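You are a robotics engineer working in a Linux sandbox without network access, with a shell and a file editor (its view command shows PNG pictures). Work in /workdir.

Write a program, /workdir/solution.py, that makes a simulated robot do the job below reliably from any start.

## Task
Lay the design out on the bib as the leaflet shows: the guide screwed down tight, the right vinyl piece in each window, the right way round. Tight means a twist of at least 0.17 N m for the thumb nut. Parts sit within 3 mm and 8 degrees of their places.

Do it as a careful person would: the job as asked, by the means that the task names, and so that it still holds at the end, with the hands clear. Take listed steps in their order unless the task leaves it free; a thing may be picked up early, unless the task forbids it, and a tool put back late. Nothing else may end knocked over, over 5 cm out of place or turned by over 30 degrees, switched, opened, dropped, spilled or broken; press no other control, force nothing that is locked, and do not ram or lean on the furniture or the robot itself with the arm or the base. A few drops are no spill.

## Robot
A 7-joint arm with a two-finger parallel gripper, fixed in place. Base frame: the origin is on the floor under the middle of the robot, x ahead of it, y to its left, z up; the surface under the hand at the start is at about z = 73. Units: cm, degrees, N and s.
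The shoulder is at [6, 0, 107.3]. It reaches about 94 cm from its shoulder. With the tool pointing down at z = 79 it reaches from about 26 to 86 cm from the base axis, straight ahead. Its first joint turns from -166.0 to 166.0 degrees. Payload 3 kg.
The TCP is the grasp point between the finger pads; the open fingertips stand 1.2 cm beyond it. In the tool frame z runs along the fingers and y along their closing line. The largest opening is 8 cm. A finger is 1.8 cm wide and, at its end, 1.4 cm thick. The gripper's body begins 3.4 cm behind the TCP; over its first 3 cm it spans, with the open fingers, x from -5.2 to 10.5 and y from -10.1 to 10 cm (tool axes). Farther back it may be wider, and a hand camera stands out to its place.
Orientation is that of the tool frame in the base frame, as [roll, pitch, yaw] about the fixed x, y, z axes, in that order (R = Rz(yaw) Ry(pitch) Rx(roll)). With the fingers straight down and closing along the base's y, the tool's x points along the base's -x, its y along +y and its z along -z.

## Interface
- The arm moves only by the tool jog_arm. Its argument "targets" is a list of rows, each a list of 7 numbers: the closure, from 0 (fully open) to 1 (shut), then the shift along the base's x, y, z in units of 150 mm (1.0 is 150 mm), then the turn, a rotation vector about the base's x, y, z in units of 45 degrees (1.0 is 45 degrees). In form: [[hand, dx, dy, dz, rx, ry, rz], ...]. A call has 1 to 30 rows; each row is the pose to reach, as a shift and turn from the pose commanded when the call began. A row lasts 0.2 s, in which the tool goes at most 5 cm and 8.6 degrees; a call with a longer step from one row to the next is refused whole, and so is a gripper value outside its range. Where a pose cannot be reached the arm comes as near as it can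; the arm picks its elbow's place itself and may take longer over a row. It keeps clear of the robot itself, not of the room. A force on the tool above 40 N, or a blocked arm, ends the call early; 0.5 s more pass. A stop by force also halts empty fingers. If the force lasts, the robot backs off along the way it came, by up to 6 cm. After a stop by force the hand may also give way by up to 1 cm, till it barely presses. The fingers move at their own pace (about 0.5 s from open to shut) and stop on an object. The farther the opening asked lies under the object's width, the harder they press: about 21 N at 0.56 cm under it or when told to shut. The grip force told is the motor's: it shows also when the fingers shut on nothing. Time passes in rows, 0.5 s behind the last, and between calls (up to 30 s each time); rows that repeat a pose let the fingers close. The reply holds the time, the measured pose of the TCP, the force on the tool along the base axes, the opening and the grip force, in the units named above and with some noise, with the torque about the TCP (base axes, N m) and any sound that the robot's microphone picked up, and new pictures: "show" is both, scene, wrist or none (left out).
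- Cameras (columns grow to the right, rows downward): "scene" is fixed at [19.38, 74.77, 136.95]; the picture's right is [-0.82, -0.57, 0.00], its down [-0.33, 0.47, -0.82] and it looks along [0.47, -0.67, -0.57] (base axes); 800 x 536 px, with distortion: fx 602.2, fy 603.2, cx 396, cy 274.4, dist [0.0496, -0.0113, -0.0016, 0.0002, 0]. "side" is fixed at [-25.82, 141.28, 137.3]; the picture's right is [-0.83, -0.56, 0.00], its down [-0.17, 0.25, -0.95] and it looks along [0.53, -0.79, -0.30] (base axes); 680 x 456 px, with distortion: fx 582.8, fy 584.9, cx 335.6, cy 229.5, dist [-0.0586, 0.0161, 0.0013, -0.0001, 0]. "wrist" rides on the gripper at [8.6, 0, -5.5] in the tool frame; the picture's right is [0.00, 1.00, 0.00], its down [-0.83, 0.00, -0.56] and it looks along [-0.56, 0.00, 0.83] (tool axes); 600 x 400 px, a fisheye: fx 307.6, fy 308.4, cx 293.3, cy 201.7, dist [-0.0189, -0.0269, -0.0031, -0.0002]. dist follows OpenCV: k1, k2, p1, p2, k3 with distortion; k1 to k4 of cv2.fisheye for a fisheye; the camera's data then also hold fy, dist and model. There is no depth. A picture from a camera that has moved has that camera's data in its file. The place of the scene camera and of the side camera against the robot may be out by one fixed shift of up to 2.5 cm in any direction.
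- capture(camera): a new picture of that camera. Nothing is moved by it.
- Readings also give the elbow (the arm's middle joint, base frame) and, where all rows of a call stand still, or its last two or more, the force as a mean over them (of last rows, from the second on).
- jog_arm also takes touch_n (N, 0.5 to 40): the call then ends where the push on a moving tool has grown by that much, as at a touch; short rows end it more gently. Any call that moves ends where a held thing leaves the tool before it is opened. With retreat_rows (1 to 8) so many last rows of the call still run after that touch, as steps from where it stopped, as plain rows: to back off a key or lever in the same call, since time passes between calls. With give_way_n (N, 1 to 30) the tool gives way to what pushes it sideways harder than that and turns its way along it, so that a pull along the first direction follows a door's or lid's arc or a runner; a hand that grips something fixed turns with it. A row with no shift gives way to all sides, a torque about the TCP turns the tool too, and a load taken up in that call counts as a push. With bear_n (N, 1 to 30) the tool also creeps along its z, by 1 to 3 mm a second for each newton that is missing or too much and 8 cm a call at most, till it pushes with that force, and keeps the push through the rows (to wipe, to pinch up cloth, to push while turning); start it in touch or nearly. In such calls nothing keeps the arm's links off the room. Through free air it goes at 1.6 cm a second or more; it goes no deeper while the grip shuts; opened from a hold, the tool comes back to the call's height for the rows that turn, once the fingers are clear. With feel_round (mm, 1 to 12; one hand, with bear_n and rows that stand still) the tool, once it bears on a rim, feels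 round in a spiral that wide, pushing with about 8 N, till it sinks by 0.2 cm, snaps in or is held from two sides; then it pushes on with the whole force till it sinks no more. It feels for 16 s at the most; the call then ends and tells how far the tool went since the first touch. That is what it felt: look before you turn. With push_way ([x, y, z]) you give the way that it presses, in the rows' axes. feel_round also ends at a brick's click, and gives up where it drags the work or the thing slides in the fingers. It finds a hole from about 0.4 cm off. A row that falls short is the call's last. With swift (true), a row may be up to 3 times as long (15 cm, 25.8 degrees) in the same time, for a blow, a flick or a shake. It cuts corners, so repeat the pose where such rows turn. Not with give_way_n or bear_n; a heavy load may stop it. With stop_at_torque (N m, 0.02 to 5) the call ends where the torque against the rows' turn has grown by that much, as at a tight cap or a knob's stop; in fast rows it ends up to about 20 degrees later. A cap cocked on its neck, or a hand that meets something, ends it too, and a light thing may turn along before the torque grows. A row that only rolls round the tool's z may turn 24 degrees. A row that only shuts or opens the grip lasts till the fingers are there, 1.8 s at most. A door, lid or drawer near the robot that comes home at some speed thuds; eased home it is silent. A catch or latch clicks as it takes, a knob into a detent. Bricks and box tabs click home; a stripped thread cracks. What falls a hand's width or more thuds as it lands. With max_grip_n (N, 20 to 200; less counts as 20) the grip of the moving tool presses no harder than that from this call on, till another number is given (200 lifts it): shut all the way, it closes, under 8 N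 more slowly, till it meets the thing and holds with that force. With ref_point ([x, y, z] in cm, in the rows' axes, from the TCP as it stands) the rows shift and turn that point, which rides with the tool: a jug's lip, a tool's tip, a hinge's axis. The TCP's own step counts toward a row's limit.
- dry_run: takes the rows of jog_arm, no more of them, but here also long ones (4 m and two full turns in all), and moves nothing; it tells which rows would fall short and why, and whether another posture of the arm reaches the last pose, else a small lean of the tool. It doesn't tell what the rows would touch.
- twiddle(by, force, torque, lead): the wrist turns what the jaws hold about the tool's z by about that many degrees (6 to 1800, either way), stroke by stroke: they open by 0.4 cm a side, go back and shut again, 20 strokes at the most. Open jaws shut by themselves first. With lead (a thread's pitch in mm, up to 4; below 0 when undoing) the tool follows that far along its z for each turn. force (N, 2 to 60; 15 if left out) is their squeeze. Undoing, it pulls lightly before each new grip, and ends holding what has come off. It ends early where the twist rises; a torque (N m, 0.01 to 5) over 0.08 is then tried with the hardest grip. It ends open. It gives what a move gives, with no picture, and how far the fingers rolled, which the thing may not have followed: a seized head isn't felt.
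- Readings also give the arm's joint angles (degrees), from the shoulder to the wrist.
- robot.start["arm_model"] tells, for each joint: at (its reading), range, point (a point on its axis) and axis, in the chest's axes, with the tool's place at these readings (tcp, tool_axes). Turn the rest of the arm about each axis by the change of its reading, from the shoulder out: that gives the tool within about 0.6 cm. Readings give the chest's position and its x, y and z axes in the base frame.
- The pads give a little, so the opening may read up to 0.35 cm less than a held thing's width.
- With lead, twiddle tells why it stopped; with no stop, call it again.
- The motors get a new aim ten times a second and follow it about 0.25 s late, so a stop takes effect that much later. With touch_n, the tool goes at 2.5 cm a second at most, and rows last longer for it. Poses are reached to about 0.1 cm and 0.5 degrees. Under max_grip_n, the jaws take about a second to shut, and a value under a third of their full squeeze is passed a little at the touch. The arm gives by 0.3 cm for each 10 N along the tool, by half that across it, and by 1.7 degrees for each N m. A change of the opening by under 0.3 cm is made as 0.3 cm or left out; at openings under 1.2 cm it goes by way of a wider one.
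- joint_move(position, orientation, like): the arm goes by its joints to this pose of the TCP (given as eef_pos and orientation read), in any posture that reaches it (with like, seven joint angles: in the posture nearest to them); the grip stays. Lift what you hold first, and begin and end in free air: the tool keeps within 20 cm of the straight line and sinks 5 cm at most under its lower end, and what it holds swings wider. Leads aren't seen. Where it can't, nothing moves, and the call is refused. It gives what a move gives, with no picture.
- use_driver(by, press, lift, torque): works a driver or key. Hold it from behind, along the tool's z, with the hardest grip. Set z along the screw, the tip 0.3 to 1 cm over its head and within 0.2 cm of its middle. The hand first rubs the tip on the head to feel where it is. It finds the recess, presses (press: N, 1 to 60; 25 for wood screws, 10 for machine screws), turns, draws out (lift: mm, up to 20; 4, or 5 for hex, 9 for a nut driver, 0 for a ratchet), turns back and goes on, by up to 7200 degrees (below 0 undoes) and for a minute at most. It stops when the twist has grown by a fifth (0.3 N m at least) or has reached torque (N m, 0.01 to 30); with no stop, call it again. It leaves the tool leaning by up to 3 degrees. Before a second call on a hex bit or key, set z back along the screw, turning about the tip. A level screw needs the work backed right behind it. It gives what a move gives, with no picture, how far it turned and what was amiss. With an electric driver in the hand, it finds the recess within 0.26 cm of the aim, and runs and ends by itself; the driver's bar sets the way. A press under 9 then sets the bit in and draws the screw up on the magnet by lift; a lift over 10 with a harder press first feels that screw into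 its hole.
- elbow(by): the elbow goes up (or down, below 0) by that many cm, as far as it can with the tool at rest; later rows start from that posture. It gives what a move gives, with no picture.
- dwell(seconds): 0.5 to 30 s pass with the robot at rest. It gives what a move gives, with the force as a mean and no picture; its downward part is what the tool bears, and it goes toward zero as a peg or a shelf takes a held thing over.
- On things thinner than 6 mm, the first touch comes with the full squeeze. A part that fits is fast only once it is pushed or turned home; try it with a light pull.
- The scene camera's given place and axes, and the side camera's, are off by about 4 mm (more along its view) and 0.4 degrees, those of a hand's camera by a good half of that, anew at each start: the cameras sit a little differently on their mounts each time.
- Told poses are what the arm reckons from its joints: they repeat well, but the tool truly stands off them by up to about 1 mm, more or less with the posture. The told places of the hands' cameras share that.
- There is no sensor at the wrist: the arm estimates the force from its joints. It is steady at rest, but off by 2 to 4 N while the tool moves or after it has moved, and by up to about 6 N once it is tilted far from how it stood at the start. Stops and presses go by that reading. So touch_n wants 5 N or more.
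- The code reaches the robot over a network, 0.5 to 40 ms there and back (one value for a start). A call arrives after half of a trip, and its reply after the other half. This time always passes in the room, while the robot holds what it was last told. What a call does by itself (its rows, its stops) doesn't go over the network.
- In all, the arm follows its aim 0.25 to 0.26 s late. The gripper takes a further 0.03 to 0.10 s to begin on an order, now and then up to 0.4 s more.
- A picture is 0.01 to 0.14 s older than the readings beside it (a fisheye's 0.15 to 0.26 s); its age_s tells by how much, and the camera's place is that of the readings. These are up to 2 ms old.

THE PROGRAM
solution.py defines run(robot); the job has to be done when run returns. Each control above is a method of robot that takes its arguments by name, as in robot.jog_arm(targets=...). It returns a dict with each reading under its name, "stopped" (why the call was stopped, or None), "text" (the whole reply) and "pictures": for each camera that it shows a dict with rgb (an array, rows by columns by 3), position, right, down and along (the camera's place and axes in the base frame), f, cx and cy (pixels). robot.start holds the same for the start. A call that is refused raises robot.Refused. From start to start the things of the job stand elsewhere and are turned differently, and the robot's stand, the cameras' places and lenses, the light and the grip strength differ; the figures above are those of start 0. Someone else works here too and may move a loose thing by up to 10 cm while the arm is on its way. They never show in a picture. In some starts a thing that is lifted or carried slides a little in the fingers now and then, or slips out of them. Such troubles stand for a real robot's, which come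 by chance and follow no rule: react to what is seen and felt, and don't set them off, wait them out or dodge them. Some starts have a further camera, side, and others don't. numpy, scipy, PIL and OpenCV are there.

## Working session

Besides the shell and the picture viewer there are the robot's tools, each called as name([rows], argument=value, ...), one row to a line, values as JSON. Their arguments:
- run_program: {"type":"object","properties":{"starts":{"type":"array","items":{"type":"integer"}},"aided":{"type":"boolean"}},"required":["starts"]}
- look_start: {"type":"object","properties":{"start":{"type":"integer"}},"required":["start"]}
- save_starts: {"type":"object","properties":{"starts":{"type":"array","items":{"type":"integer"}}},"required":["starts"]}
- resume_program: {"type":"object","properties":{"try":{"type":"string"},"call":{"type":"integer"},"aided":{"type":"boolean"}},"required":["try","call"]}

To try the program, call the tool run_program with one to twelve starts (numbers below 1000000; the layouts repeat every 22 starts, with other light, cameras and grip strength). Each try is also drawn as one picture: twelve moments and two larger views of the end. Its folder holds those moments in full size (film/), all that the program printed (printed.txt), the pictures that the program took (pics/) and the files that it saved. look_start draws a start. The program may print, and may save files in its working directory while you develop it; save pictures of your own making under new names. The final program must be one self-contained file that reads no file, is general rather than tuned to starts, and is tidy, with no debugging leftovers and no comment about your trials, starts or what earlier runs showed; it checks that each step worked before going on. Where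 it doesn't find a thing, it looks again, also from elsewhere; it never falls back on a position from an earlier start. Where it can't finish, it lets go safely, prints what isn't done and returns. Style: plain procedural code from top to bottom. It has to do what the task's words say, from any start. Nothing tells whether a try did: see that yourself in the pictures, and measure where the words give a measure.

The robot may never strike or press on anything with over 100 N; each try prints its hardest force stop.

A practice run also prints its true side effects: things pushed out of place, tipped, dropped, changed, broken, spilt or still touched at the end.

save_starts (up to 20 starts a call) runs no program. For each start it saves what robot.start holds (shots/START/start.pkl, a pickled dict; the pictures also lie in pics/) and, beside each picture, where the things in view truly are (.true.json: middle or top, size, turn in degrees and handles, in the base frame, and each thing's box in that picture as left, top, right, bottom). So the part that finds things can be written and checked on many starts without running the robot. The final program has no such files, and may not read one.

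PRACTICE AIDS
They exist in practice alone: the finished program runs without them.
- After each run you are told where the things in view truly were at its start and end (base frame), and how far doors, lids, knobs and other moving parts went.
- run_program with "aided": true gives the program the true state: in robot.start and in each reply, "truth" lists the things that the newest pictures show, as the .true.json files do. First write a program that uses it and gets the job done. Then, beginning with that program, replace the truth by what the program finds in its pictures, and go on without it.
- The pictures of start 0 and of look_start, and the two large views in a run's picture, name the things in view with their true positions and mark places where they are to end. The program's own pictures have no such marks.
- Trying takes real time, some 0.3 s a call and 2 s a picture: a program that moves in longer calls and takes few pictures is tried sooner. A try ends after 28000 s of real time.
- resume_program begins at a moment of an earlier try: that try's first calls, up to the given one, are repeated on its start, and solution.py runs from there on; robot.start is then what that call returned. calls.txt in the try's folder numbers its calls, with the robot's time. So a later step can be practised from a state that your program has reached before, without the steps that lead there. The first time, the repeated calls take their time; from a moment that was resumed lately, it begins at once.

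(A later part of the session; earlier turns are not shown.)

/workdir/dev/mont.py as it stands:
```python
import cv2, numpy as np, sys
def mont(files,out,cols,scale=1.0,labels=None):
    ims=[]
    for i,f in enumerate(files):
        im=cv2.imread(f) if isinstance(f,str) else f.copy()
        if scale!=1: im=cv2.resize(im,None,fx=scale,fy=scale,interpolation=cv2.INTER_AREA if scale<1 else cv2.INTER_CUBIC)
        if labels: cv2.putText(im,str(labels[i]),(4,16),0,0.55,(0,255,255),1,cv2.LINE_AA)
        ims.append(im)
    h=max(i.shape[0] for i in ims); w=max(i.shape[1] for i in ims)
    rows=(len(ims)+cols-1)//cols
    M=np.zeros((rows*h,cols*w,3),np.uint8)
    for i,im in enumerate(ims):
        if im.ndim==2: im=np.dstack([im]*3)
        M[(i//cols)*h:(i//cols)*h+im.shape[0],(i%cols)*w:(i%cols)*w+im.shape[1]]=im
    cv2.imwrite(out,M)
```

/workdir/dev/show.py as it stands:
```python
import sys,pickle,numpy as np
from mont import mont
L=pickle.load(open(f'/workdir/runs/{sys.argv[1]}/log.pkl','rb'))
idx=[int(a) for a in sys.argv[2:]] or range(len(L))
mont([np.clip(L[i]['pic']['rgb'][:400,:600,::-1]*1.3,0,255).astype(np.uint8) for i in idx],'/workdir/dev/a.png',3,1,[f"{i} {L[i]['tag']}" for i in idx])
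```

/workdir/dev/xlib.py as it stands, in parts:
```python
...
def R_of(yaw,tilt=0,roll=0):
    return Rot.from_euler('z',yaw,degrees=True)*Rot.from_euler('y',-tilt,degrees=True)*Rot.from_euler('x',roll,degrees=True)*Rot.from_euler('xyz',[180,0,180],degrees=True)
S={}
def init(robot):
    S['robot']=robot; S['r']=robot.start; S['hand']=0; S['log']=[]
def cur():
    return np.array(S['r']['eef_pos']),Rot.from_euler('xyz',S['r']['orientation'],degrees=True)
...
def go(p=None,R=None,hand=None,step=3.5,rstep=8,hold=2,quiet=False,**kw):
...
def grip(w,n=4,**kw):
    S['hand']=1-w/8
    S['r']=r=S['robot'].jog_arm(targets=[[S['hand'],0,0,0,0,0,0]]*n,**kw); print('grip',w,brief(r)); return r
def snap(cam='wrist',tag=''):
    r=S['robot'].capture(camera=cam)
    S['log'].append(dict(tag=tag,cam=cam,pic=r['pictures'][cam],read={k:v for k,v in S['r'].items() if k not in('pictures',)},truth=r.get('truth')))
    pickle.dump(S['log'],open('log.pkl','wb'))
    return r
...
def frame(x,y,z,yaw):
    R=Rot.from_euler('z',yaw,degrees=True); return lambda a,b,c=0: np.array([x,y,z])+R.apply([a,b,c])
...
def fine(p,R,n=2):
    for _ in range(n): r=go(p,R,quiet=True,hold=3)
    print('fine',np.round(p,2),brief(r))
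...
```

```bash
cd /workdir; grep -v '81.7, 28.6' runs/008_start0/printed.txt | head -24 | cut -c1-220; tail -4 runs/008_start0/calls.txt; cd dev; python3 show.py 008_start0 0 1 2 7 9 11
cd ..; cat > dev/x5.py <<'E'
def run(robot):
    init(robot); S['hand']=0.5
    J=frame(67.83,3.42,75.34,-91.4)
    p=J(-10.2,-4.5,0); p[2]=77.3
    go(p,R_of(90))
    grip(0)
    for k in range(1,16):
        r=robot.jog_arm(targets=[[1,0,0,0,0,0,-1.5/45],[1,0,0,0,0,0,-3/45]]+[[1,0,0,0,0,0,-3/45]]*2); S['r']=r
        c=robot.capture(camera='wrist') if k%3==0 else {'truth':[]}
        print(k,r['orientation'][2],r['moment'],r['mean force'],r['finger_force'],r['stopped'],r.get('sound'),[(t['name'][:5],t['centre'],t['yaw']) for t in c['truth'] if 'pressing' in t['name'] or ('nut' in t['name'] and t['centre'][2]>76)])
    print(r['text'])
    grip(4)
E
cat dev/xlib.py dev/x5.py > solution.py
```

```text
go [75.97  3.22 87.34] eef_pos: [76.0, 3.24, 87.35] | orientation: [-179.9, 0.3, -135.1] | mean force: [-1.39, -0.13, 0.05] | moment: [0.23, 0.11, 0.01] | grip_width: 4.0 | finger_force: 0.0
go [58.1 28.6 84. ] eef_pos: [58.03, 28.6, 84.0] | orientation: [179.7, 0.1, -159.7] | mean force: [-1.66, 0.16, 1.5] | moment: [0.13, 0.0, 0.0] | grip_width: 4.0 | finger_force: 0.2
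fine [58.1 28.6 75. ] eef_pos: [58.13, 28.58, 75.0] | orientation: [-179.8, -0.2, -160.1] | mean force: [-1.34, 0.71, 2.13] | moment: [0.08, 0.02, -0.09] | grip_width: 4.0 | finger_force: 0.0
   TRUTH thumb nut [58.1, 28.6, 74.2] 43.0 0 [73.5, 74.9]
grip 0 eef_pos: [58.13, 28.58, 75.01] | orientation: [179.8, -0.3, -160.1] | mean force: [-1.44, 2.01, 2.02] | moment: [-0.12, -0.04, 0.0] | grip_width: 2.42 | finger_force: 21.0
go [58.1 28.6 82. ] eef_pos: [58.11, 28.57, 81.98] | orientation: [-179.9, 0.3, -160.1] | mean force: [-1.6, 0.21, 0.54] | moment: [0.1, -0.03, -0.11] | grip_width: 2.42 | finger_force: 21.0
   TRUTH thumb nut [58.1, 28.6, 81.2] 43.0 1 [80.5, 81.9]
go [63.62 13.73 81.34] eef_pos: [63.54, 13.74, 81.35] | orientation: [-179.9, 0.3, -160.1] | mean force: [-1.78, 1.03, 0.73] | moment: [-0.05, 0.01, -0.03] | grip_width: 2.42 | finger_force: 21.4
fine [63.62 13.73 78.9 ] eef_pos: [63.64, 13.71, 78.93] | orientation: [-179.8, -0.2, -160.1] | mean force: [-0.48, 1.25, 0.45] | moment: [0.05, -0.07, 0.12] | grip_width: 2.42 | finger_force: 21.3
   TRUTH thumb nut [63.6, 13.7, 78.1] 43.0 0 [77.4, 78.8]
go [63.62 13.73 78.6 ] eef_pos: [63.64, 13.78, 78.62] | orientation: [-179.9, 0.3, -160.1] | mean force: [-1.18, -0.66, 2.81] | moment: [0.19, -0.02, 0.12] | grip_width: 2.42 | finger_force: 21.3
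   TRUTH thumb nut [63.6, 13.8, 77.8] 43.0 1 [77.1, 78.5]
go [63.62 13.73 78.4 ] eef_pos: [63.6, 13.7, 78.39] | orientation: [179.8, -0.3, -160.1] | mean force: [-1.71, 0.9, 2.27] | moment: [0.0, 0.01, 0.03] | grip_width: 2.42 | finger_force: 20.8
   TRUTH thumb nut [63.6, 13.7, 77.6] 43.0 0 [76.9, 78.3]
go [63.62 13.73 78.2 ] eef_pos: [63.68, 13.79, 78.15] | orientation: [-179.9, 0.3, -160.1] | mean force: [-1.84, -0.35, 1.11] | moment: [0.21, -0.05, 0.1] | grip_width: 2.41 | finger_force: 20.4
   TRUTH thumb nut [63.6, 13.8, 77.3] 43.0 0 [76.6, 78.0]
go [63.62 13.73 78.  ] eef_pos: [63.62, 13.7, 77.98] | orientation: [179.9, -0.1, -159.8] | mean force: [-2.03, -0.29, 0.62] | moment: [0.13, -0.07, 0.15] | grip_width: 2.41 | finger_force: 21.1
   TRUTH thumb nut [63.6, 13.7, 77.2] 43.0 0 [76.5, 77.9]
go [63.62 13.73 77.8 ] eef_pos: [63.62, 13.71, 77.93] | orientation: [179.9, 0.0, -159.7] | mean force: [-3.42, 0.22, 2.18] | moment: [0.12, -0.12, 0.13] | grip_width: 2.41 | finger_force: 20.8
   TRUTH thumb nut [63.6, 13.7, 77.1] 42.0 0 [76.4, 77.8]
go [63.62 13.73 77.6 ] eef_pos: [63.63, 13.7, 77.9] | orientation: [179.9, 0.1, -160.2] | mean force: [-5.9, 1.31, 9.92] | moment: [-0.07, -0.07, 0.14] | grip_width: 2.4 | finger_force: 21.6
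   TRUTH thumb nut [63.6, 13.7, 77.1] 41.0 0 [76.4, 77.8]
TW eef_pos: [63.61, 13.68, 77.53] | orientation: [-179.5, -0.2, 59.3] | mean force: [-1.59, -0.24, 1.9] | moment: [0.07, 0.05, 0.05] | grip_width: 3.78 | finger_force: 0.0 | fingers rolled: 1040.0 | strokes: 7 121.5
dict_keys(['stopped', 'text', 'clock', 'eef_pos', 'orientation', 'ft_force', 'mean force', 'moment', 'grip_width', 'finger_force', 'joint angles', 'elbow', 'chest position', 'chest axes', 'fingers rolled', 'strokes', 'tr
60 189.0 s twiddle
61 189.0 s capture
62 208.9 s twiddle
63 208.9 s capture
```

View /workdir/dev/a.png

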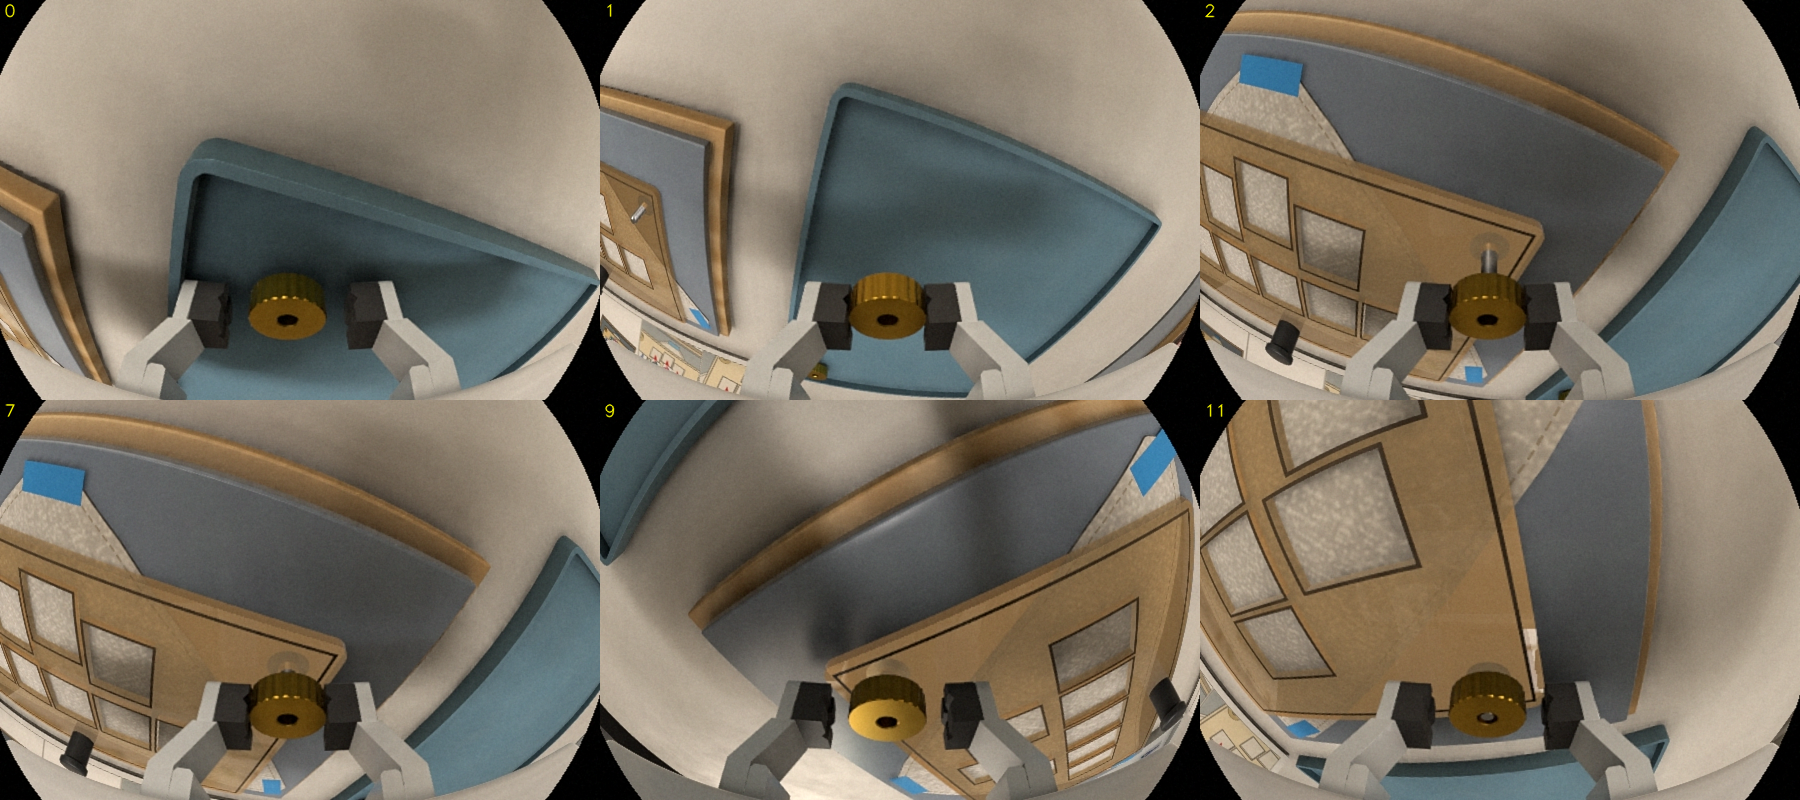

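resume_program(try="runs/008_start0", call=63, aided=true)

```text
start 0: the program ran to its end; ended at 233 s after 23 calls; force stops 0; side effects: none; picture: runs/009_start0/film.png
truly, at the start (base frame, cm): pressing jig middle [67.9, 3.4, 75.0], turned -91.0 degrees; vinyl letter middle [61.5, -17.6, 74.5], turned 168.0 degrees; vinyl letter middle [42.0, -12.1, 74.0], turned -134.0 degrees; vinyl heart motif middle [70.6, -19.9, 74.5], turned -15.0 degrees; vinyl letter middle [82.1, -22.9, 74.5], turned 95.0 degrees; vinyl letter middle [81.6, -35.6, 74.5], turned 39.0 degrees; vinyl diamond motif middle [75.2, -28.4, 74.5], turned 53.0 degrees; vinyl letter middle [82.6, -29.6, 74.5], turned 63.0 degrees; vinyl flower motif middle [67.0, -27.1, 74.5], turned -177.0 degrees; placement guide middle [69.3, 40.9, 75.0], turned -179.0 degrees; thumb nut middle [58.1, 28.6, 74.2], turned 43.0 degrees; thumb nut middle [81.7, 28.6, 74.2], turned -94.0 degrees; vinyl star motif middle [59.2, -28.0, 74.5], turned -98.0 degrees; transfer tray middle [70.0, -28.0, 73.6], turned -90.0 degrees; vinyl ring motif middle [66.4, -35.2, 74.5], turned -85.0 degrees
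truly, at the end (base frame, cm): pressing jig middle [67.8, 3.4, 75.0], turned -91.0 degrees; vinyl letter middle [61.5, -17.6, 74.5], turned 168.0 degrees; vinyl letter middle [42.0, -12.1, 74.0], turned -134.0 degrees; vinyl heart motif middle [70.6, -19.9, 74.5], turned -15.0 degrees; vinyl letter middle [82.1, -22.9, 74.5], turned 95.0 degrees; vinyl letter middle [81.6, -35.6, 74.5], turned 39.0 degrees; vinyl diamond motif middle [75.2, -28.4, 74.5], turned 53.0 degrees; vinyl letter middle [82.6, -29.6, 74.5], turned 63.0 degrees; vinyl flower motif middle [67.0, -27.1, 74.5], turned -177.0 degrees; placement guide middle [69.3, 3.4, 76.9], turned -91.0 degrees; thumb nut middle [63.6, 13.7, 76.5], turned 31.0 degrees; thumb nut middle [81.7, 28.6, 74.2], turned -94.0 degrees; guide tray middle [69.4, 37.8, 73.6], turned -89.0 degrees; bib design leaflet middle [96.5, 4.5, 86.3], turned -90.0 degrees; vinyl star motif middle [59.2, -28.0, 74.5], turned -98.0 degrees; transfer tray middle [70.0, -28.0, 73.6], turned -90.0 degrees
go [63.58 13.73 77.3 ] eef_pos: [63.64, 13.73, 77.31] | orientation: [-179.9, 0.0, -89.8] | mean force: [-1.27, -0.44, 0.69] | moment: [0.11, 0.01, -0.01] | grip_width: 4.08 | finger_force: 0.0
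grip 0 eef_pos: [63.56, 13.77, 77.31] | orientation: [180.0, 0.0, -89.9] | mean force: [-3.17, -0.19, 1.54] | moment: [-0.01, 0.09, -0.02] | grip_width: 2.43 | finger_force: 21.1
1 -92.6 [0.14, -0.11, 0.16] [-2.44, -0.93, 0.35] 21.6 None None []
2 -95.6 [0.0, 0.16, 0.05] [-1.45, 0.71, 1.49] 21.2 None None []
3 -98.6 [0.03, -0.23, 0.07] [-3.14, -0.01, 0.89] 20.8 None None [('press', [67.8, 3.4, 75.0], -91.0), ('thumb', [63.6, 13.7, 76.5], 32.0)]
4 -101.8 [0.17, 0.11, 0.14] [-0.96, -0.19, 1.37] 21.1 None None []
5 -104.7 [-0.1, 0.03, 0.13] [0.27, 0.95, 0.51] 21.4 None None []
6 -107.4 [-0.05, -0.02, 0.29] [-0.99, -0.07, 2.51] 20.8 None None [('press', [67.8, 3.4, 75.0], -91.0), ('thumb', [63.6, 13.7, 76.5], 32.0)]
7 -110.5 [0.08, 0.05, 0.16] [-0.44, -1.73, 1.85] 21.3 None None []
8 -113.5 [-0.03, 0.16, 0.2] [-0.79, -0.58, 1.82] 21.2 None None []
9 -116.5 [0.18, 0.22, 0.08] [-0.57, -1.11, 1.97] 20.7 None None [('press', [67.8, 3.4, 75.0], -91.0), ('thumb', [63.6, 13.7, 76.5], 31.0)]
10 -119.5 [0.41, -0.11, 0.3] [-2.14, -1.59, 0.19] 20.7 None None []
11 -122.5 [0.19, -0.04, 0.05] [-2.1, -0.61, 0.85] 20.9 None None []
12 -125.9 [0.19, 0.12, 0.22] [-0.91, -0.76, 1.97] 20.9 None None [('press', [67.8, 3.4, 75.0], -91.0), ('thumb', [63.6, 13.7, 76.5], 31.0)]
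13 -128.6 [0.17, 0.03, 0.07] [-1.51, -0.57, 1.92] 21.1 None None []
14 -131.9 [0.3, 0.15, 0.04] [-2.08, -1.05, 1.46] 21.0 None None []
15 -134.7 [0.26, 0.0, 0.24] [-2.2, -0.51, 0.94] 21.0 None None [('press', [67.8, 3.4, 75.0], -91.0), ('thumb', [63.6, 13.7, 76.5], 31.0)]
clock: 231.7
eef_pos: [63.59, 13.75, 77.32]
orientation: [179.9, 0.1, -134.7]
ft_force: [-2.2, -0.5, 0.8]
mean force: [-2.2, -0.51, 0.94]
moment: [0.26, 0.0, 0.24]
grip_width: 2.38
finger_force: 21.0
joint angles: [3.2, 36.4, 9.6, 116.1, -11.7, 28.4, -24.0]
elbow: [31.2, 2.81, 127.9]
joints allow a turn about the tool's z of: [190.0, -210.0]
chest position: [-0.0, -0.0, 107.3]
chest axes: [[1.0, 0.0, 0.0], [0.0, 1.0, 0.0], [0.0, 0.0, 1.0]]
grip 4 eef_pos: [63.59, 13.74, 77.32] | orientation: [179.9, 0.1, -134.7] | mean force: [-2.13, -0.61, 0.69] | moment: [0.22, -0.02, 0.06] | grip_width: 3.98 | finger_force: 0.0
```

```bash
cd /workdir; cut -c1-200 runs/009_start0/printed.txt | head -18
```

```text
go [63.58 13.73 77.3 ] eef_pos: [63.64, 13.73, 77.31] | orientation: [-179.9, 0.0, -89.8] | mean force: [-1.27, -0.44, 0.69] | moment: [0.11, 0.01, -0.01] | grip_width: 4.08 | finger_force: 0.0
grip 0 eef_pos: [63.56, 13.77, 77.31] | orientation: [180.0, 0.0, -89.9] | mean force: [-3.17, -0.19, 1.54] | moment: [-0.01, 0.09, -0.02] | grip_width: 2.43 | finger_force: 21.1
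1 -92.6 [0.14, -0.11, 0.16] [-2.44, -0.93, 0.35] 21.6 None None []
2 -95.6 [0.0, 0.16, 0.05] [-1.45, 0.71, 1.49] 21.2 None None []
3 -98.6 [0.03, -0.23, 0.07] [-3.14, -0.01, 0.89] 20.8 None None [('press', [67.8, 3.4, 75.0], -91.0), ('thumb', [63.6, 13.7, 76.5], 32.0)]
4 -101.8 [0.17, 0.11, 0.14] [-0.96, -0.19, 1.37] 21.1 None None []
5 -104.7 [-0.1, 0.03, 0.13] [0.27, 0.95, 0.51] 21.4 None None []
6 -107.4 [-0.05, -0.02, 0.29] [-0.99, -0.07, 2.51] 20.8 None None [('press', [67.8, 3.4, 75.0], -91.0), ('thumb', [63.6, 13.7, 76.5], 32.0)]
7 -110.5 [0.08, 0.05, 0.16] [-0.44, -1.73, 1.85] 21.3 None None []
8 -113.5 [-0.03, 0.16, 0.2] [-0.79, -0.58, 1.82] 21.2 None None []
9 -116.5 [0.18, 0.22, 0.08] [-0.57, -1.11, 1.97] 20.7 None None [('press', [67.8, 3.4, 75.0], -91.0), ('thumb', [63.6, 13.7, 76.5], 31.0)]
10 -119.5 [0.41, -0.11, 0.3] [-2.14, -1.59, 0.19] 20.7 None None []
11 -122.5 [0.19, -0.04, 0.05] [-2.1, -0.61, 0.85] 20.9 None None []
12 -125.9 [0.19, 0.12, 0.22] [-0.91, -0.76, 1.97] 20.9 None None [('press', [67.8, 3.4, 75.0], -91.0), ('thumb', [63.6, 13.7, 76.5], 31.0)]
13 -128.6 [0.17, 0.03, 0.07] [-1.51, -0.57, 1.92] 21.1 None None []
14 -131.9 [0.3, 0.15, 0.04] [-2.08, -1.05, 1.46] 21.0 None None []
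15 -134.7 [0.26, 0.0, 0.24] [-2.2, -0.51, 0.94] 21.0 None None [('press', [67.8, 3.4, 75.0], -91.0), ('thumb', [63.6, 13.7, 76.5], 31.0)]
clock: 231.7
```

```bash
cd /workdir; cat > dev/x6.py <<'E'
def run(robot):
    init(robot); S['hand']=0.5
    def nut():
        c=robot.capture(camera='wrist')
        return [(t['name'][:5],t['centre'],t['yaw']) for t in c['truth'] if 'pressing' in t['name'] or ('nut' in t['name'] and t['centre'][2]>76)]
    print(nut())
    for tq in (0.05,0.1,0.15,0.2,0.25,0.3,0.35,0.4,0.5,0.8):
        S['r']=r=robot.twiddle(by=120,force=30,torque=tq,lead=1.0)
        print(tq,r['fingers rolled'],r['strokes'],r['stopped'],r['clock'],r['eef_pos'],r['orientation'],[k for k in r if k not in robot.start and k not in ('fingers rolled','strokes','mean force')],nut())
    print(r['text'])
E
cat dev/xlib.py dev/x6.py > solution.py
```

```text
(no output)
```

resume_program(try="runs/008_start0", call=61, aided=true)

```text
start 0: the program ran to its end; ended at 338 s after 21 calls; force stops 0; side effects: none; picture: runs/010_start0/film.png
truly, at the start (base frame, cm): pressing jig middle [67.9, 3.4, 75.0], turned -91.0 degrees; vinyl letter middle [61.5, -17.6, 74.5], turned 168.0 degrees; vinyl letter middle [42.0, -12.1, 74.0], turned -134.0 degrees; vinyl heart motif middle [70.6, -19.9, 74.5], turned -15.0 degrees; vinyl letter middle [82.1, -22.9, 74.5], turned 95.0 degrees; vinyl letter middle [81.6, -35.6, 74.5], turned 39.0 degrees; vinyl diamond motif middle [75.2, -28.4, 74.5], turned 53.0 degrees; vinyl letter middle [82.6, -29.6, 74.5], turned 63.0 degrees; vinyl flower motif middle [67.0, -27.1, 74.5], turned -177.0 degrees; placement guide middle [69.3, 40.9, 75.0], turned -179.0 degrees; thumb nut middle [58.1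, 28.6, 74.2], turned 43.0 degrees; thumb nut middle [81.7, 28.6, 74.2], turned -94.0 degrees; vinyl star motif middle [59.2, -28.0, 74.5], turned -98.0 degrees; transfer tray middle [70.0, -28.0, 73.6], turned -90.0 degrees; vinyl ring motif middle [66.4, -35.2, 74.5], turned -85.0 degrees
truly, at the end (base frame, cm): pressing jig middle [67.8, 3.4, 75.0], turned -91.0 degrees; vinyl letter middle [61.5, -17.6, 74.5], turned 168.0 degrees; vinyl letter middle [42.0, -12.1, 74.0], turned -134.0 degrees; vinyl heart motif middle [70.6, -19.9, 74.5], turned -15.0 degrees; vinyl letter middle [82.1, -22.9, 74.5], turned 95.0 degrees; vinyl letter middle [81.6, -35.6, 74.5], turned 39.0 degrees; vinyl diamond motif middle [75.2, -28.4, 74.5], turned 53.0 degrees; vinyl letter middle [82.6, -29.6, 74.5], turned 63.0 degrees; vinyl flower motif middle [67.0, -27.1, 74.5], turned -177.0 degrees; placement guide middle [69.3, 3.4, 76.9], turned -91.0 degrees; thumb nut middle [63.5, 13.7, 76.5], turned 29.0 degrees; thumb nut middle [81.7, 28.6, 74.2], turned -94.0 degrees; guide tray middle [69.4, 37.8, 73.6], turned -89.0 degrees; bib design leaflet middle [96.5, 4.5, 86.3], turned -90.0 degrees; vinyl star motif middle [59.2, -28.0, 74.5], turned -98.0 degrees; transfer tray middle [70.0, -28.0, 73.6], turned -90.0 degrees
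[('press', [67.8, 3.4, 75.0], -91.0), ('thumb', [63.6, 13.7, 76.5], 74.0)]
0.05 18.0 2 the twist at the wrist rose to the torque asked for 208.5 [63.57, 13.72, 77.26] [179.8, 0.3, 155.0] [] [('press', [67.8, 3.4, 75.0], -91.0), ('thumb', [63.6, 13.7, 76.5], 49.0)]
0.1 2.0 2 the twist at the wrist rose to the torque asked for 219.1 [63.55, 13.73, 77.25] [179.9, 0.2, 150.3] [] [('press', [67.8, 3.4, 75.0], -91.0), ('thumb', [63.6, 13.7, 76.5], 44.0)]
0.15 2.0 2 the twist at the wrist rose to the torque asked for 230.2 [63.53, 13.74, 77.25] [179.9, 0.2, 141.8] [] [('press', [67.8, 3.4, 75.0], -91.0), ('thumb', [63.6, 13.7, 76.5], 37.0)]
0.2 1.0 2 the twist at the wrist rose to the torque asked for 241.5 [63.57, 13.71, 77.26] [180.0, 0.2, 135.8] [] [('press', [67.8, 3.4, 75.0], -91.0), ('thumb', [63.6, 13.7, 76.5], 33.0)]
0.25 63.0 3 the twist at the wrist rose to the torque asked for 262.1 [63.53, 13.7, 77.27] [-180.0, 0.1, 103.7] [] [('press', [67.8, 3.4, 75.0], -91.0), ('thumb', [63.5, 13.7, 76.5], 32.0)]
0.3 120.0 2 None 278.0 [63.51, 13.72, 77.31] [-179.9, -0.2, 104.2] [] [('press', [67.8, 3.4, 75.0], -91.0), ('thumb', [63.5, 13.7, 76.5], 31.0)]
0.35 120.0 2 None 293.9 [63.52, 13.7, 77.3] [-179.9, -0.2, 103.8] [] [('press', [67.8, 3.4, 75.0], -91.0), ('thumb', [63.5, 13.7, 76.5], 30.0)]
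0.4 120.0 2 None 308.9 [63.51, 13.8, 77.31] [-179.8, -0.2, 103.9] [] [('press', [67.8, 3.4, 75.0], -91.0), ('thumb', [63.5, 13.7, 76.5], 30.0)]
0.5 120.0 2 None 323.1 [63.54, 13.7, 77.36] [-180.0, -0.4, 104.2] [] [('press', [67.8, 3.4, 75.0], -91.0), ('thumb', [63.5, 13.7, 76.5], 30.0)]
0.8 120.0 2 None 337.6 [63.47, 13.74, 77.34] [179.9, -0.3, 104.2] [] [('press', [67.8, 3.4, 75.0], -91.0), ('thumb', [63.5, 13.7, 76.5], 29.0)]
clock: 337.6
eef_pos: [63.47, 13.74, 77.34]
orientation: [179.9, -0.3, 104.2]
ft_force: [0.4, -1.1, 1.0]
mean force: [0.45, -0.45, 1.31]
moment: [0.16, 0.23, -0.11]
grip_width: 3.78
finger_force: 0.1
joint angles: [28.2, 36.7, -13.9, 116.2, 17.9, 28.9, 77.0]
elbow: [29.31, 10.2, 127.82]
chest position: [-0.0, -0.0, 107.3]
chest axes: [[1.0, 0.0, 0.0], [0.0, 1.0, 0.0], [0.0, 0.0, 1.0]]
fingers rolled: 120.0
strokes: 2
```

```bash
cd /workdir; cut -c1-260 runs/010_start0/printed.txt | head -12
```

```text
[('press', [67.8, 3.4, 75.0], -91.0), ('thumb', [63.6, 13.7, 76.5], 74.0)]
0.05 18.0 2 the twist at the wrist rose to the torque asked for 208.5 [63.57, 13.72, 77.26] [179.8, 0.3, 155.0] [] [('press', [67.8, 3.4, 75.0], -91.0), ('thumb', [63.6, 13.7, 76.5], 49.0)]
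0.1 2.0 2 the twist at the wrist rose to the torque asked for 219.1 [63.55, 13.73, 77.25] [179.9, 0.2, 150.3] [] [('press', [67.8, 3.4, 75.0], -91.0), ('thumb', [63.6, 13.7, 76.5], 44.0)]
0.15 2.0 2 the twist at the wrist rose to the torque asked for 230.2 [63.53, 13.74, 77.25] [179.9, 0.2, 141.8] [] [('press', [67.8, 3.4, 75.0], -91.0), ('thumb', [63.6, 13.7, 76.5], 37.0)]
0.2 1.0 2 the twist at the wrist rose to the torque asked for 241.5 [63.57, 13.71, 77.26] [180.0, 0.2, 135.8] [] [('press', [67.8, 3.4, 75.0], -91.0), ('thumb', [63.6, 13.7, 76.5], 33.0)]
0.25 63.0 3 the twist at the wrist rose to the torque asked for 262.1 [63.53, 13.7, 77.27] [-180.0, 0.1, 103.7] [] [('press', [67.8, 3.4, 75.0], -91.0), ('thumb', [63.5, 13.7, 76.5], 32.0)]
0.3 120.0 2 None 278.0 [63.51, 13.72, 77.31] [-179.9, -0.2, 104.2] [] [('press', [67.8, 3.4, 75.0], -91.0), ('thumb', [63.5, 13.7, 76.5], 31.0)]
0.35 120.0 2 None 293.9 [63.52, 13.7, 77.3] [-179.9, -0.2, 103.8] [] [('press', [67.8, 3.4, 75.0], -91.0), ('thumb', [63.5, 13.7, 76.5], 30.0)]
0.4 120.0 2 None 308.9 [63.51, 13.8, 77.31] [-179.8, -0.2, 103.9] [] [('press', [67.8, 3.4, 75.0], -91.0), ('thumb', [63.5, 13.7, 76.5], 30.0)]
0.5 120.0 2 None 323.1 [63.54, 13.7, 77.36] [-180.0, -0.4, 104.2] [] [('press', [67.8, 3.4, 75.0], -91.0), ('thumb', [63.5, 13.7, 76.5], 30.0)]
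0.8 120.0 2 None 337.6 [63.47, 13.74, 77.34] [179.9, -0.3, 104.2] [] [('press', [67.8, 3.4, 75.0], -91.0), ('thumb', [63.5, 13.7, 76.5], 29.0)]
clock: 337.6
```

```bash
cd /workdir; cat > dev/x7.py <<'E'
def run(robot):
    init(robot); S['hand']=0.5
    J=frame(67.83,3.42,75.34,-91.4)
    grip(0,max_grip_n=60); grip(0); grip(4,max_grip_n=200)
    go(cur()[0]+[0,0,8])
    U=frame(42.0,-12.1,73.0,-134)
    go(U(0,1.75,10),R_of(-134+180),hand=1-1.6/8)
    fine(U(0,1.75,2.0),R_of(46))
    see('letter')
    grip(0)
    go(U(0,1.75,3.0),R_of(46),step=0.5)
    see('letter')
    go(U(0,1.75,9.0),R_of(46),step=2)
    go(J(0,4.95,6),R_of(88.6))
    see('letter')
    fine(J(0,4.95,2.7),R_of(88.6))
    see('letter')
    fine(J(0,4.95,2.3),R_of(88.6))
    see('letter')
    fine(J(0,4.95,2.03),R_of(88.6))
    see('letter')
    grip(0.4)
    see('letter')
    grip(0.7)
    see('letter')
    go(J(0,4.95,5),R_of(88.6),step=0.5)
    see('letter')
    grip(8)
    go(J(0,-1,7),R_of(-1.4))
    see('letter')
def see(name,tag=''):
    r=snap(tag=tag)
    for t in r['truth']:
        if name in t['name'] and (t['centre'][0]<50 or t['centre'][1]>-10): print('   TRUTH',t['name'],t['centre'],t['yaw'],t['tilt'],t['foot_top_z'])
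E
cat dev/xlib.py dev/x7.py > solution.py
```

```text
(no output)
```

resume_program(try="runs/008_start0", call=63, aided=true)

```text
start 0: the program ran to its end; ended at 246 s after 32 calls; force stops 0; side effects: none; picture: runs/011_start0/film.png
truly, at the start (base frame, cm): pressing jig middle [67.9, 3.4, 75.0], turned -91.0 degrees; vinyl letter middle [61.5, -17.6, 74.5], turned 168.0 degrees; vinyl letter middle [42.0, -12.1, 74.0], turned -134.0 degrees; vinyl heart motif middle [70.6, -19.9, 74.5], turned -15.0 degrees; vinyl letter middle [82.1, -22.9, 74.5], turned 95.0 degrees; vinyl letter middle [81.6, -35.6, 74.5], turned 39.0 degrees; vinyl diamond motif middle [75.2, -28.4, 74.5], turned 53.0 degrees; vinyl letter middle [82.6, -29.6, 74.5], turned 63.0 degrees; vinyl flower motif middle [67.0, -27.1, 74.5], turned -177.0 degrees; placement guide middle [69.3, 40.9, 75.0], turned -179.0 degrees; thumb nut middle [58.1, 28.6, 74.2], turned 43.0 degrees; thumb nut middle [81.7, 28.6, 74.2], turned -94.0 degrees; vinyl star motif middle [59.2, -28.0, 74.5], turned -98.0 degrees; transfer tray middle [70.0, -28.0, 73.6], turned -90.0 degrees; vinyl ring motif middle [66.4, -35.2, 74.5], turned -85.0 degrees
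truly, at the end (base frame, cm): pressing jig middle [67.8, 3.4, 75.0], turned -91.0 degrees; vinyl letter middle [61.5, -17.6, 74.5], turned 168.0 degrees; vinyl letter middle [71.0, 3.3, 76.4], turned -92.0 degrees; vinyl heart motif middle [70.6, -19.9, 74.5], turned -15.0 degrees; vinyl letter middle [82.1, -22.9, 74.5], turned 95.0 degrees; vinyl letter middle [81.6, -35.6, 74.5], turned 39.0 degrees; vinyl diamond motif middle [75.2, -28.4, 74.5], turned 53.0 degrees; vinyl letter middle [82.6, -29.6, 74.5], turned 63.0 degrees; vinyl flower motif middle [67.0, -27.1, 74.5], turned -177.0 degrees; placement guide middle [69.3, 3.4, 76.9], turned -91.0 degrees; thumb nut middle [63.5, 13.7, 76.5], turned 32.0 degrees; thumb nut middle [81.7, 28.6, 74.2], turned -94.0 degrees; bib design leaflet middle [96.5, 4.5, 86.3], turned -90.0 degrees; transfer tray middle [70.0, -28.0, 73.6], turned -90.0 degrees; vinyl star motif middle [59.2, -28.0, 74.5], turned -98.0 degrees; guide tray middle [69.4, 37.8, 73.6], turned -89.0 degrees
.13, -0.22, -0.07] | grip_width: 0.06 | finger_force: 20.8
   TRUTH vinyl letter [41.9, -12.1, 75.1] -134.0 1 [74.0, 76.1]
go [ 43.26 -13.32  82.  ] eef_pos: [43.24, -13.29, 82.03] | orientation: [-179.9, 0.4, -133.9] | mean force: [-1.36, 0.57, 1.38] | moment: [0.03, 0.0, 0.13] | grip_width: 0.06 | finger_force: 21.1
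go [72.78  3.3  81.34] eef_pos: [72.75, 3.29, 81.34] | orientation: [179.7, -0.1, -91.5] | mean force: [-1.21, 0.3, 0.93] | moment: [0.15, 0.05, 0.06] | grip_width: 0.06 | finger_force: 21.1
   TRUTH vinyl letter [71.0, 3.3, 80.3] -91.0 0 [79.3, 81.3]
fine [72.78  3.3  78.04] eef_pos: [72.81, 3.29, 78.05] | orientation: [-179.9, 0.2, -91.5] | mean force: [-1.6, 1.17, -0.34] | moment: [-0.04, 0.01, 0.03] | grip_width: 0.06 | finger_force: 21.2
   TRUTH vinyl letter [71.1, 3.3, 77.0] -92.0 0 [76.0, 78.0]
fine [72.78  3.3  77.64] eef_pos: [72.76, 3.28, 77.62] | orientation: [-179.9, 0.2, -91.5] | mean force: [-2.04, 0.29, 0.61] | moment: [0.14, -0.18, -0.12] | grip_width: 0.06 | finger_force: 21.0
   TRUTH vinyl letter [71.0, 3.3, 76.6] -92.0 0 [75.6, 77.6]
fine [72.78  3.3  77.37] eef_pos: [72.78, 3.32, 77.4] | orientation: [-179.9, 0.2, -91.5] | mean force: [-1.67, 0.55, 0.5] | moment: [-0.03, -0.11, 0.09] | grip_width: 0.06 | finger_force: 21.0
   TRUTH vinyl letter [71.0, 3.3, 76.4] -92.0 0 [75.4, 77.4]
grip 0.4 eef_pos: [72.77, 3.32, 77.39] | orientation: [-179.9, 0.2, -91.5] | mean force: [-2.08, 0.33, 0.99] | moment: [-0.05, -0.1, 0.01] | grip_width: 0.31 | finger_force: 0.2
   TRUTH vinyl letter [71.0, 3.3, 76.4] -92.0 0 [75.4, 77.4]
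grip 0.7 eef_pos: [72.77, 3.32, 77.39] | orientation: [-179.9, 0.2, -91.5] | mean force: [-1.88, 0.31, 1.11] | moment: [-0.03, -0.11, 0.02] | grip_width: 0.62 | finger_force: 0.0
   TRUTH vinyl letter [71.0, 3.3, 76.4] -92.0 0 [75.4, 77.4]
go [72.78  3.3  80.34] eef_pos: [72.81, 3.29, 80.29] | orientation: [-179.9, 0.2, -91.5] | mean force: [-1.34, -1.25, 0.46] | moment: [0.13, 0.04, -0.03] | grip_width: 0.62 | finger_force: 0.0
   TRUTH vinyl letter [71.0, 3.3, 76.4] -92.0 0 [75.4, 77.4]
grip 8 eef_pos: [72.82, 3.29, 80.29] | orientation: [179.7, -0.1, -91.5] | mean force: [-2.08, -1.33, 1.09] | moment: [0.1, -0.04, -0.02] | grip_width: 8.0 | finger_force: 0.1
go [66.83  3.44 82.34] eef_pos: [66.84, 3.42, 82.4] | orientation: [-179.9, 0.0, 178.6] | mean force: [-0.23, 0.23, 0.89] | moment: [0.03, 0.03, -0.08] | grip_width: 8.0 | finger_force: 0.0
   TRUTH vinyl letter [71.0, 3.3, 76.4] -92.0 0 [75.4, 77.4]
```

```bash
cd /workdir; cut -c1-200 runs/011_start0/printed.txt | head -16; cd dev; python3 show.py 011_start0 0 1 2 3 4 5 7 8 9
```

```text
grip 0 eef_pos: [63.54, 13.75, 77.33] | orientation: [-179.6, 0.4, -103.2] | mean force: [-1.06, 1.96, 0.54] | moment: [-0.1, -0.1, 0.07] | grip_width: 2.38 | finger_force: 21.0
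grip 0 eef_pos: [63.54, 13.75, 77.33] | orientation: [-179.6, 0.4, -103.1] | mean force: [-1.02, 1.93, 0.62] | moment: [-0.15, -0.2, -0.03] | grip_width: 2.38 | finger_force: 20.7
grip 4 eef_pos: [63.54, 13.74, 77.33] | orientation: [-179.6, 0.4, -103.2] | mean force: [-1.08, 1.94, 0.35] | moment: [-0.13, -0.08, -0.03] | grip_width: 3.98 | finger_force: 0.1
go [63.54 13.74 85.33] eef_pos: [63.54, 13.76, 85.31] | orientation: [-179.7, 0.3, -103.2] | mean force: [-1.68, -1.13, 1.81] | moment: [0.29, -0.04, 0.0] | grip_width: 3.98 | finger_force: 0.0
go [ 43.26 -13.32  83.  ] eef_pos: [43.21, -13.26, 82.99] | orientation: [-179.8, 0.0, -133.9] | mean force: [-1.92, 0.4, 1.71] | moment: [-0.05, 0.02, -0.06] | grip_width: 1.58 | finger_force: 0.0
fine [ 43.26 -13.32  75.  ] eef_pos: [43.33, -13.34, 74.99] | orientation: [-180.0, -0.1, -133.9] | mean force: [-2.34, -1.16, 2.75] | moment: [0.14, -0.1, 0.01] | grip_width: 1.58 | finger_force: 0.0
   TRUTH vinyl letter [42.0, -12.1, 74.0] -134.0 0 [73.0, 75.0]
grip 0 eef_pos: [43.33, -13.34, 74.99] | orientation: [-180.0, -0.1, -133.9] | mean force: [-2.36, -1.18, 2.77] | moment: [0.15, -0.1, 0.02] | grip_width: 0.06 | finger_force: 21.3
go [ 43.26 -13.32  76.  ] eef_pos: [43.17, -13.3, 76.04] | orientation: [-180.0, -0.1, -133.9] | mean force: [-2.63, -0.16, 0.82] | moment: [0.13, -0.22, -0.07] | grip_width: 0.06 | finger_force: 20.8
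   TRUTH vinyl letter [41.9, -12.1, 75.1] -134.0 1 [74.0, 76.1]
go [ 43.26 -13.32  82.  ] eef_pos: [43.24, -13.29, 82.03] | orientation: [-179.9, 0.4, -133.9] | mean force: [-1.36, 0.57, 1.38] | moment: [0.03, 0.0, 0.13] | grip_width: 0.06 | finger_force: 21.1
go [72.78  3.3  81.34] eef_pos: [72.75, 3.29, 81.34] | orientation: [179.7, -0.1, -91.5] | mean force: [-1.21, 0.3, 0.93] | moment: [0.15, 0.05, 0.06] | grip_width: 0.06 | finger_force: 21.1
   TRUTH vinyl letter [71.0, 3.3, 80.3] -91.0 0 [79.3, 81.3]
fine [72.78  3.3  78.04] eef_pos: [72.81, 3.29, 78.05] | orientation: [-179.9, 0.2, -91.5] | mean force: [-1.6, 1.17, -0.34] | moment: [-0.04, 0.01, 0.03] | grip_width: 0.06 | finger_force: 21.2
   TRUTH vinyl letter [71.1, 3.3, 77.0] -92.0 0 [76.0, 78.0]
fine [72.78  3.3  77.64] eef_pos: [72.76, 3.28, 77.62] | orientation: [-179.9, 0.2, -91.5] | mean force: [-2.04, 0.29, 0.61] | moment: [0.14, -0.18, -0.12] | grip_width: 0.06 | finger_force: 21.0
```

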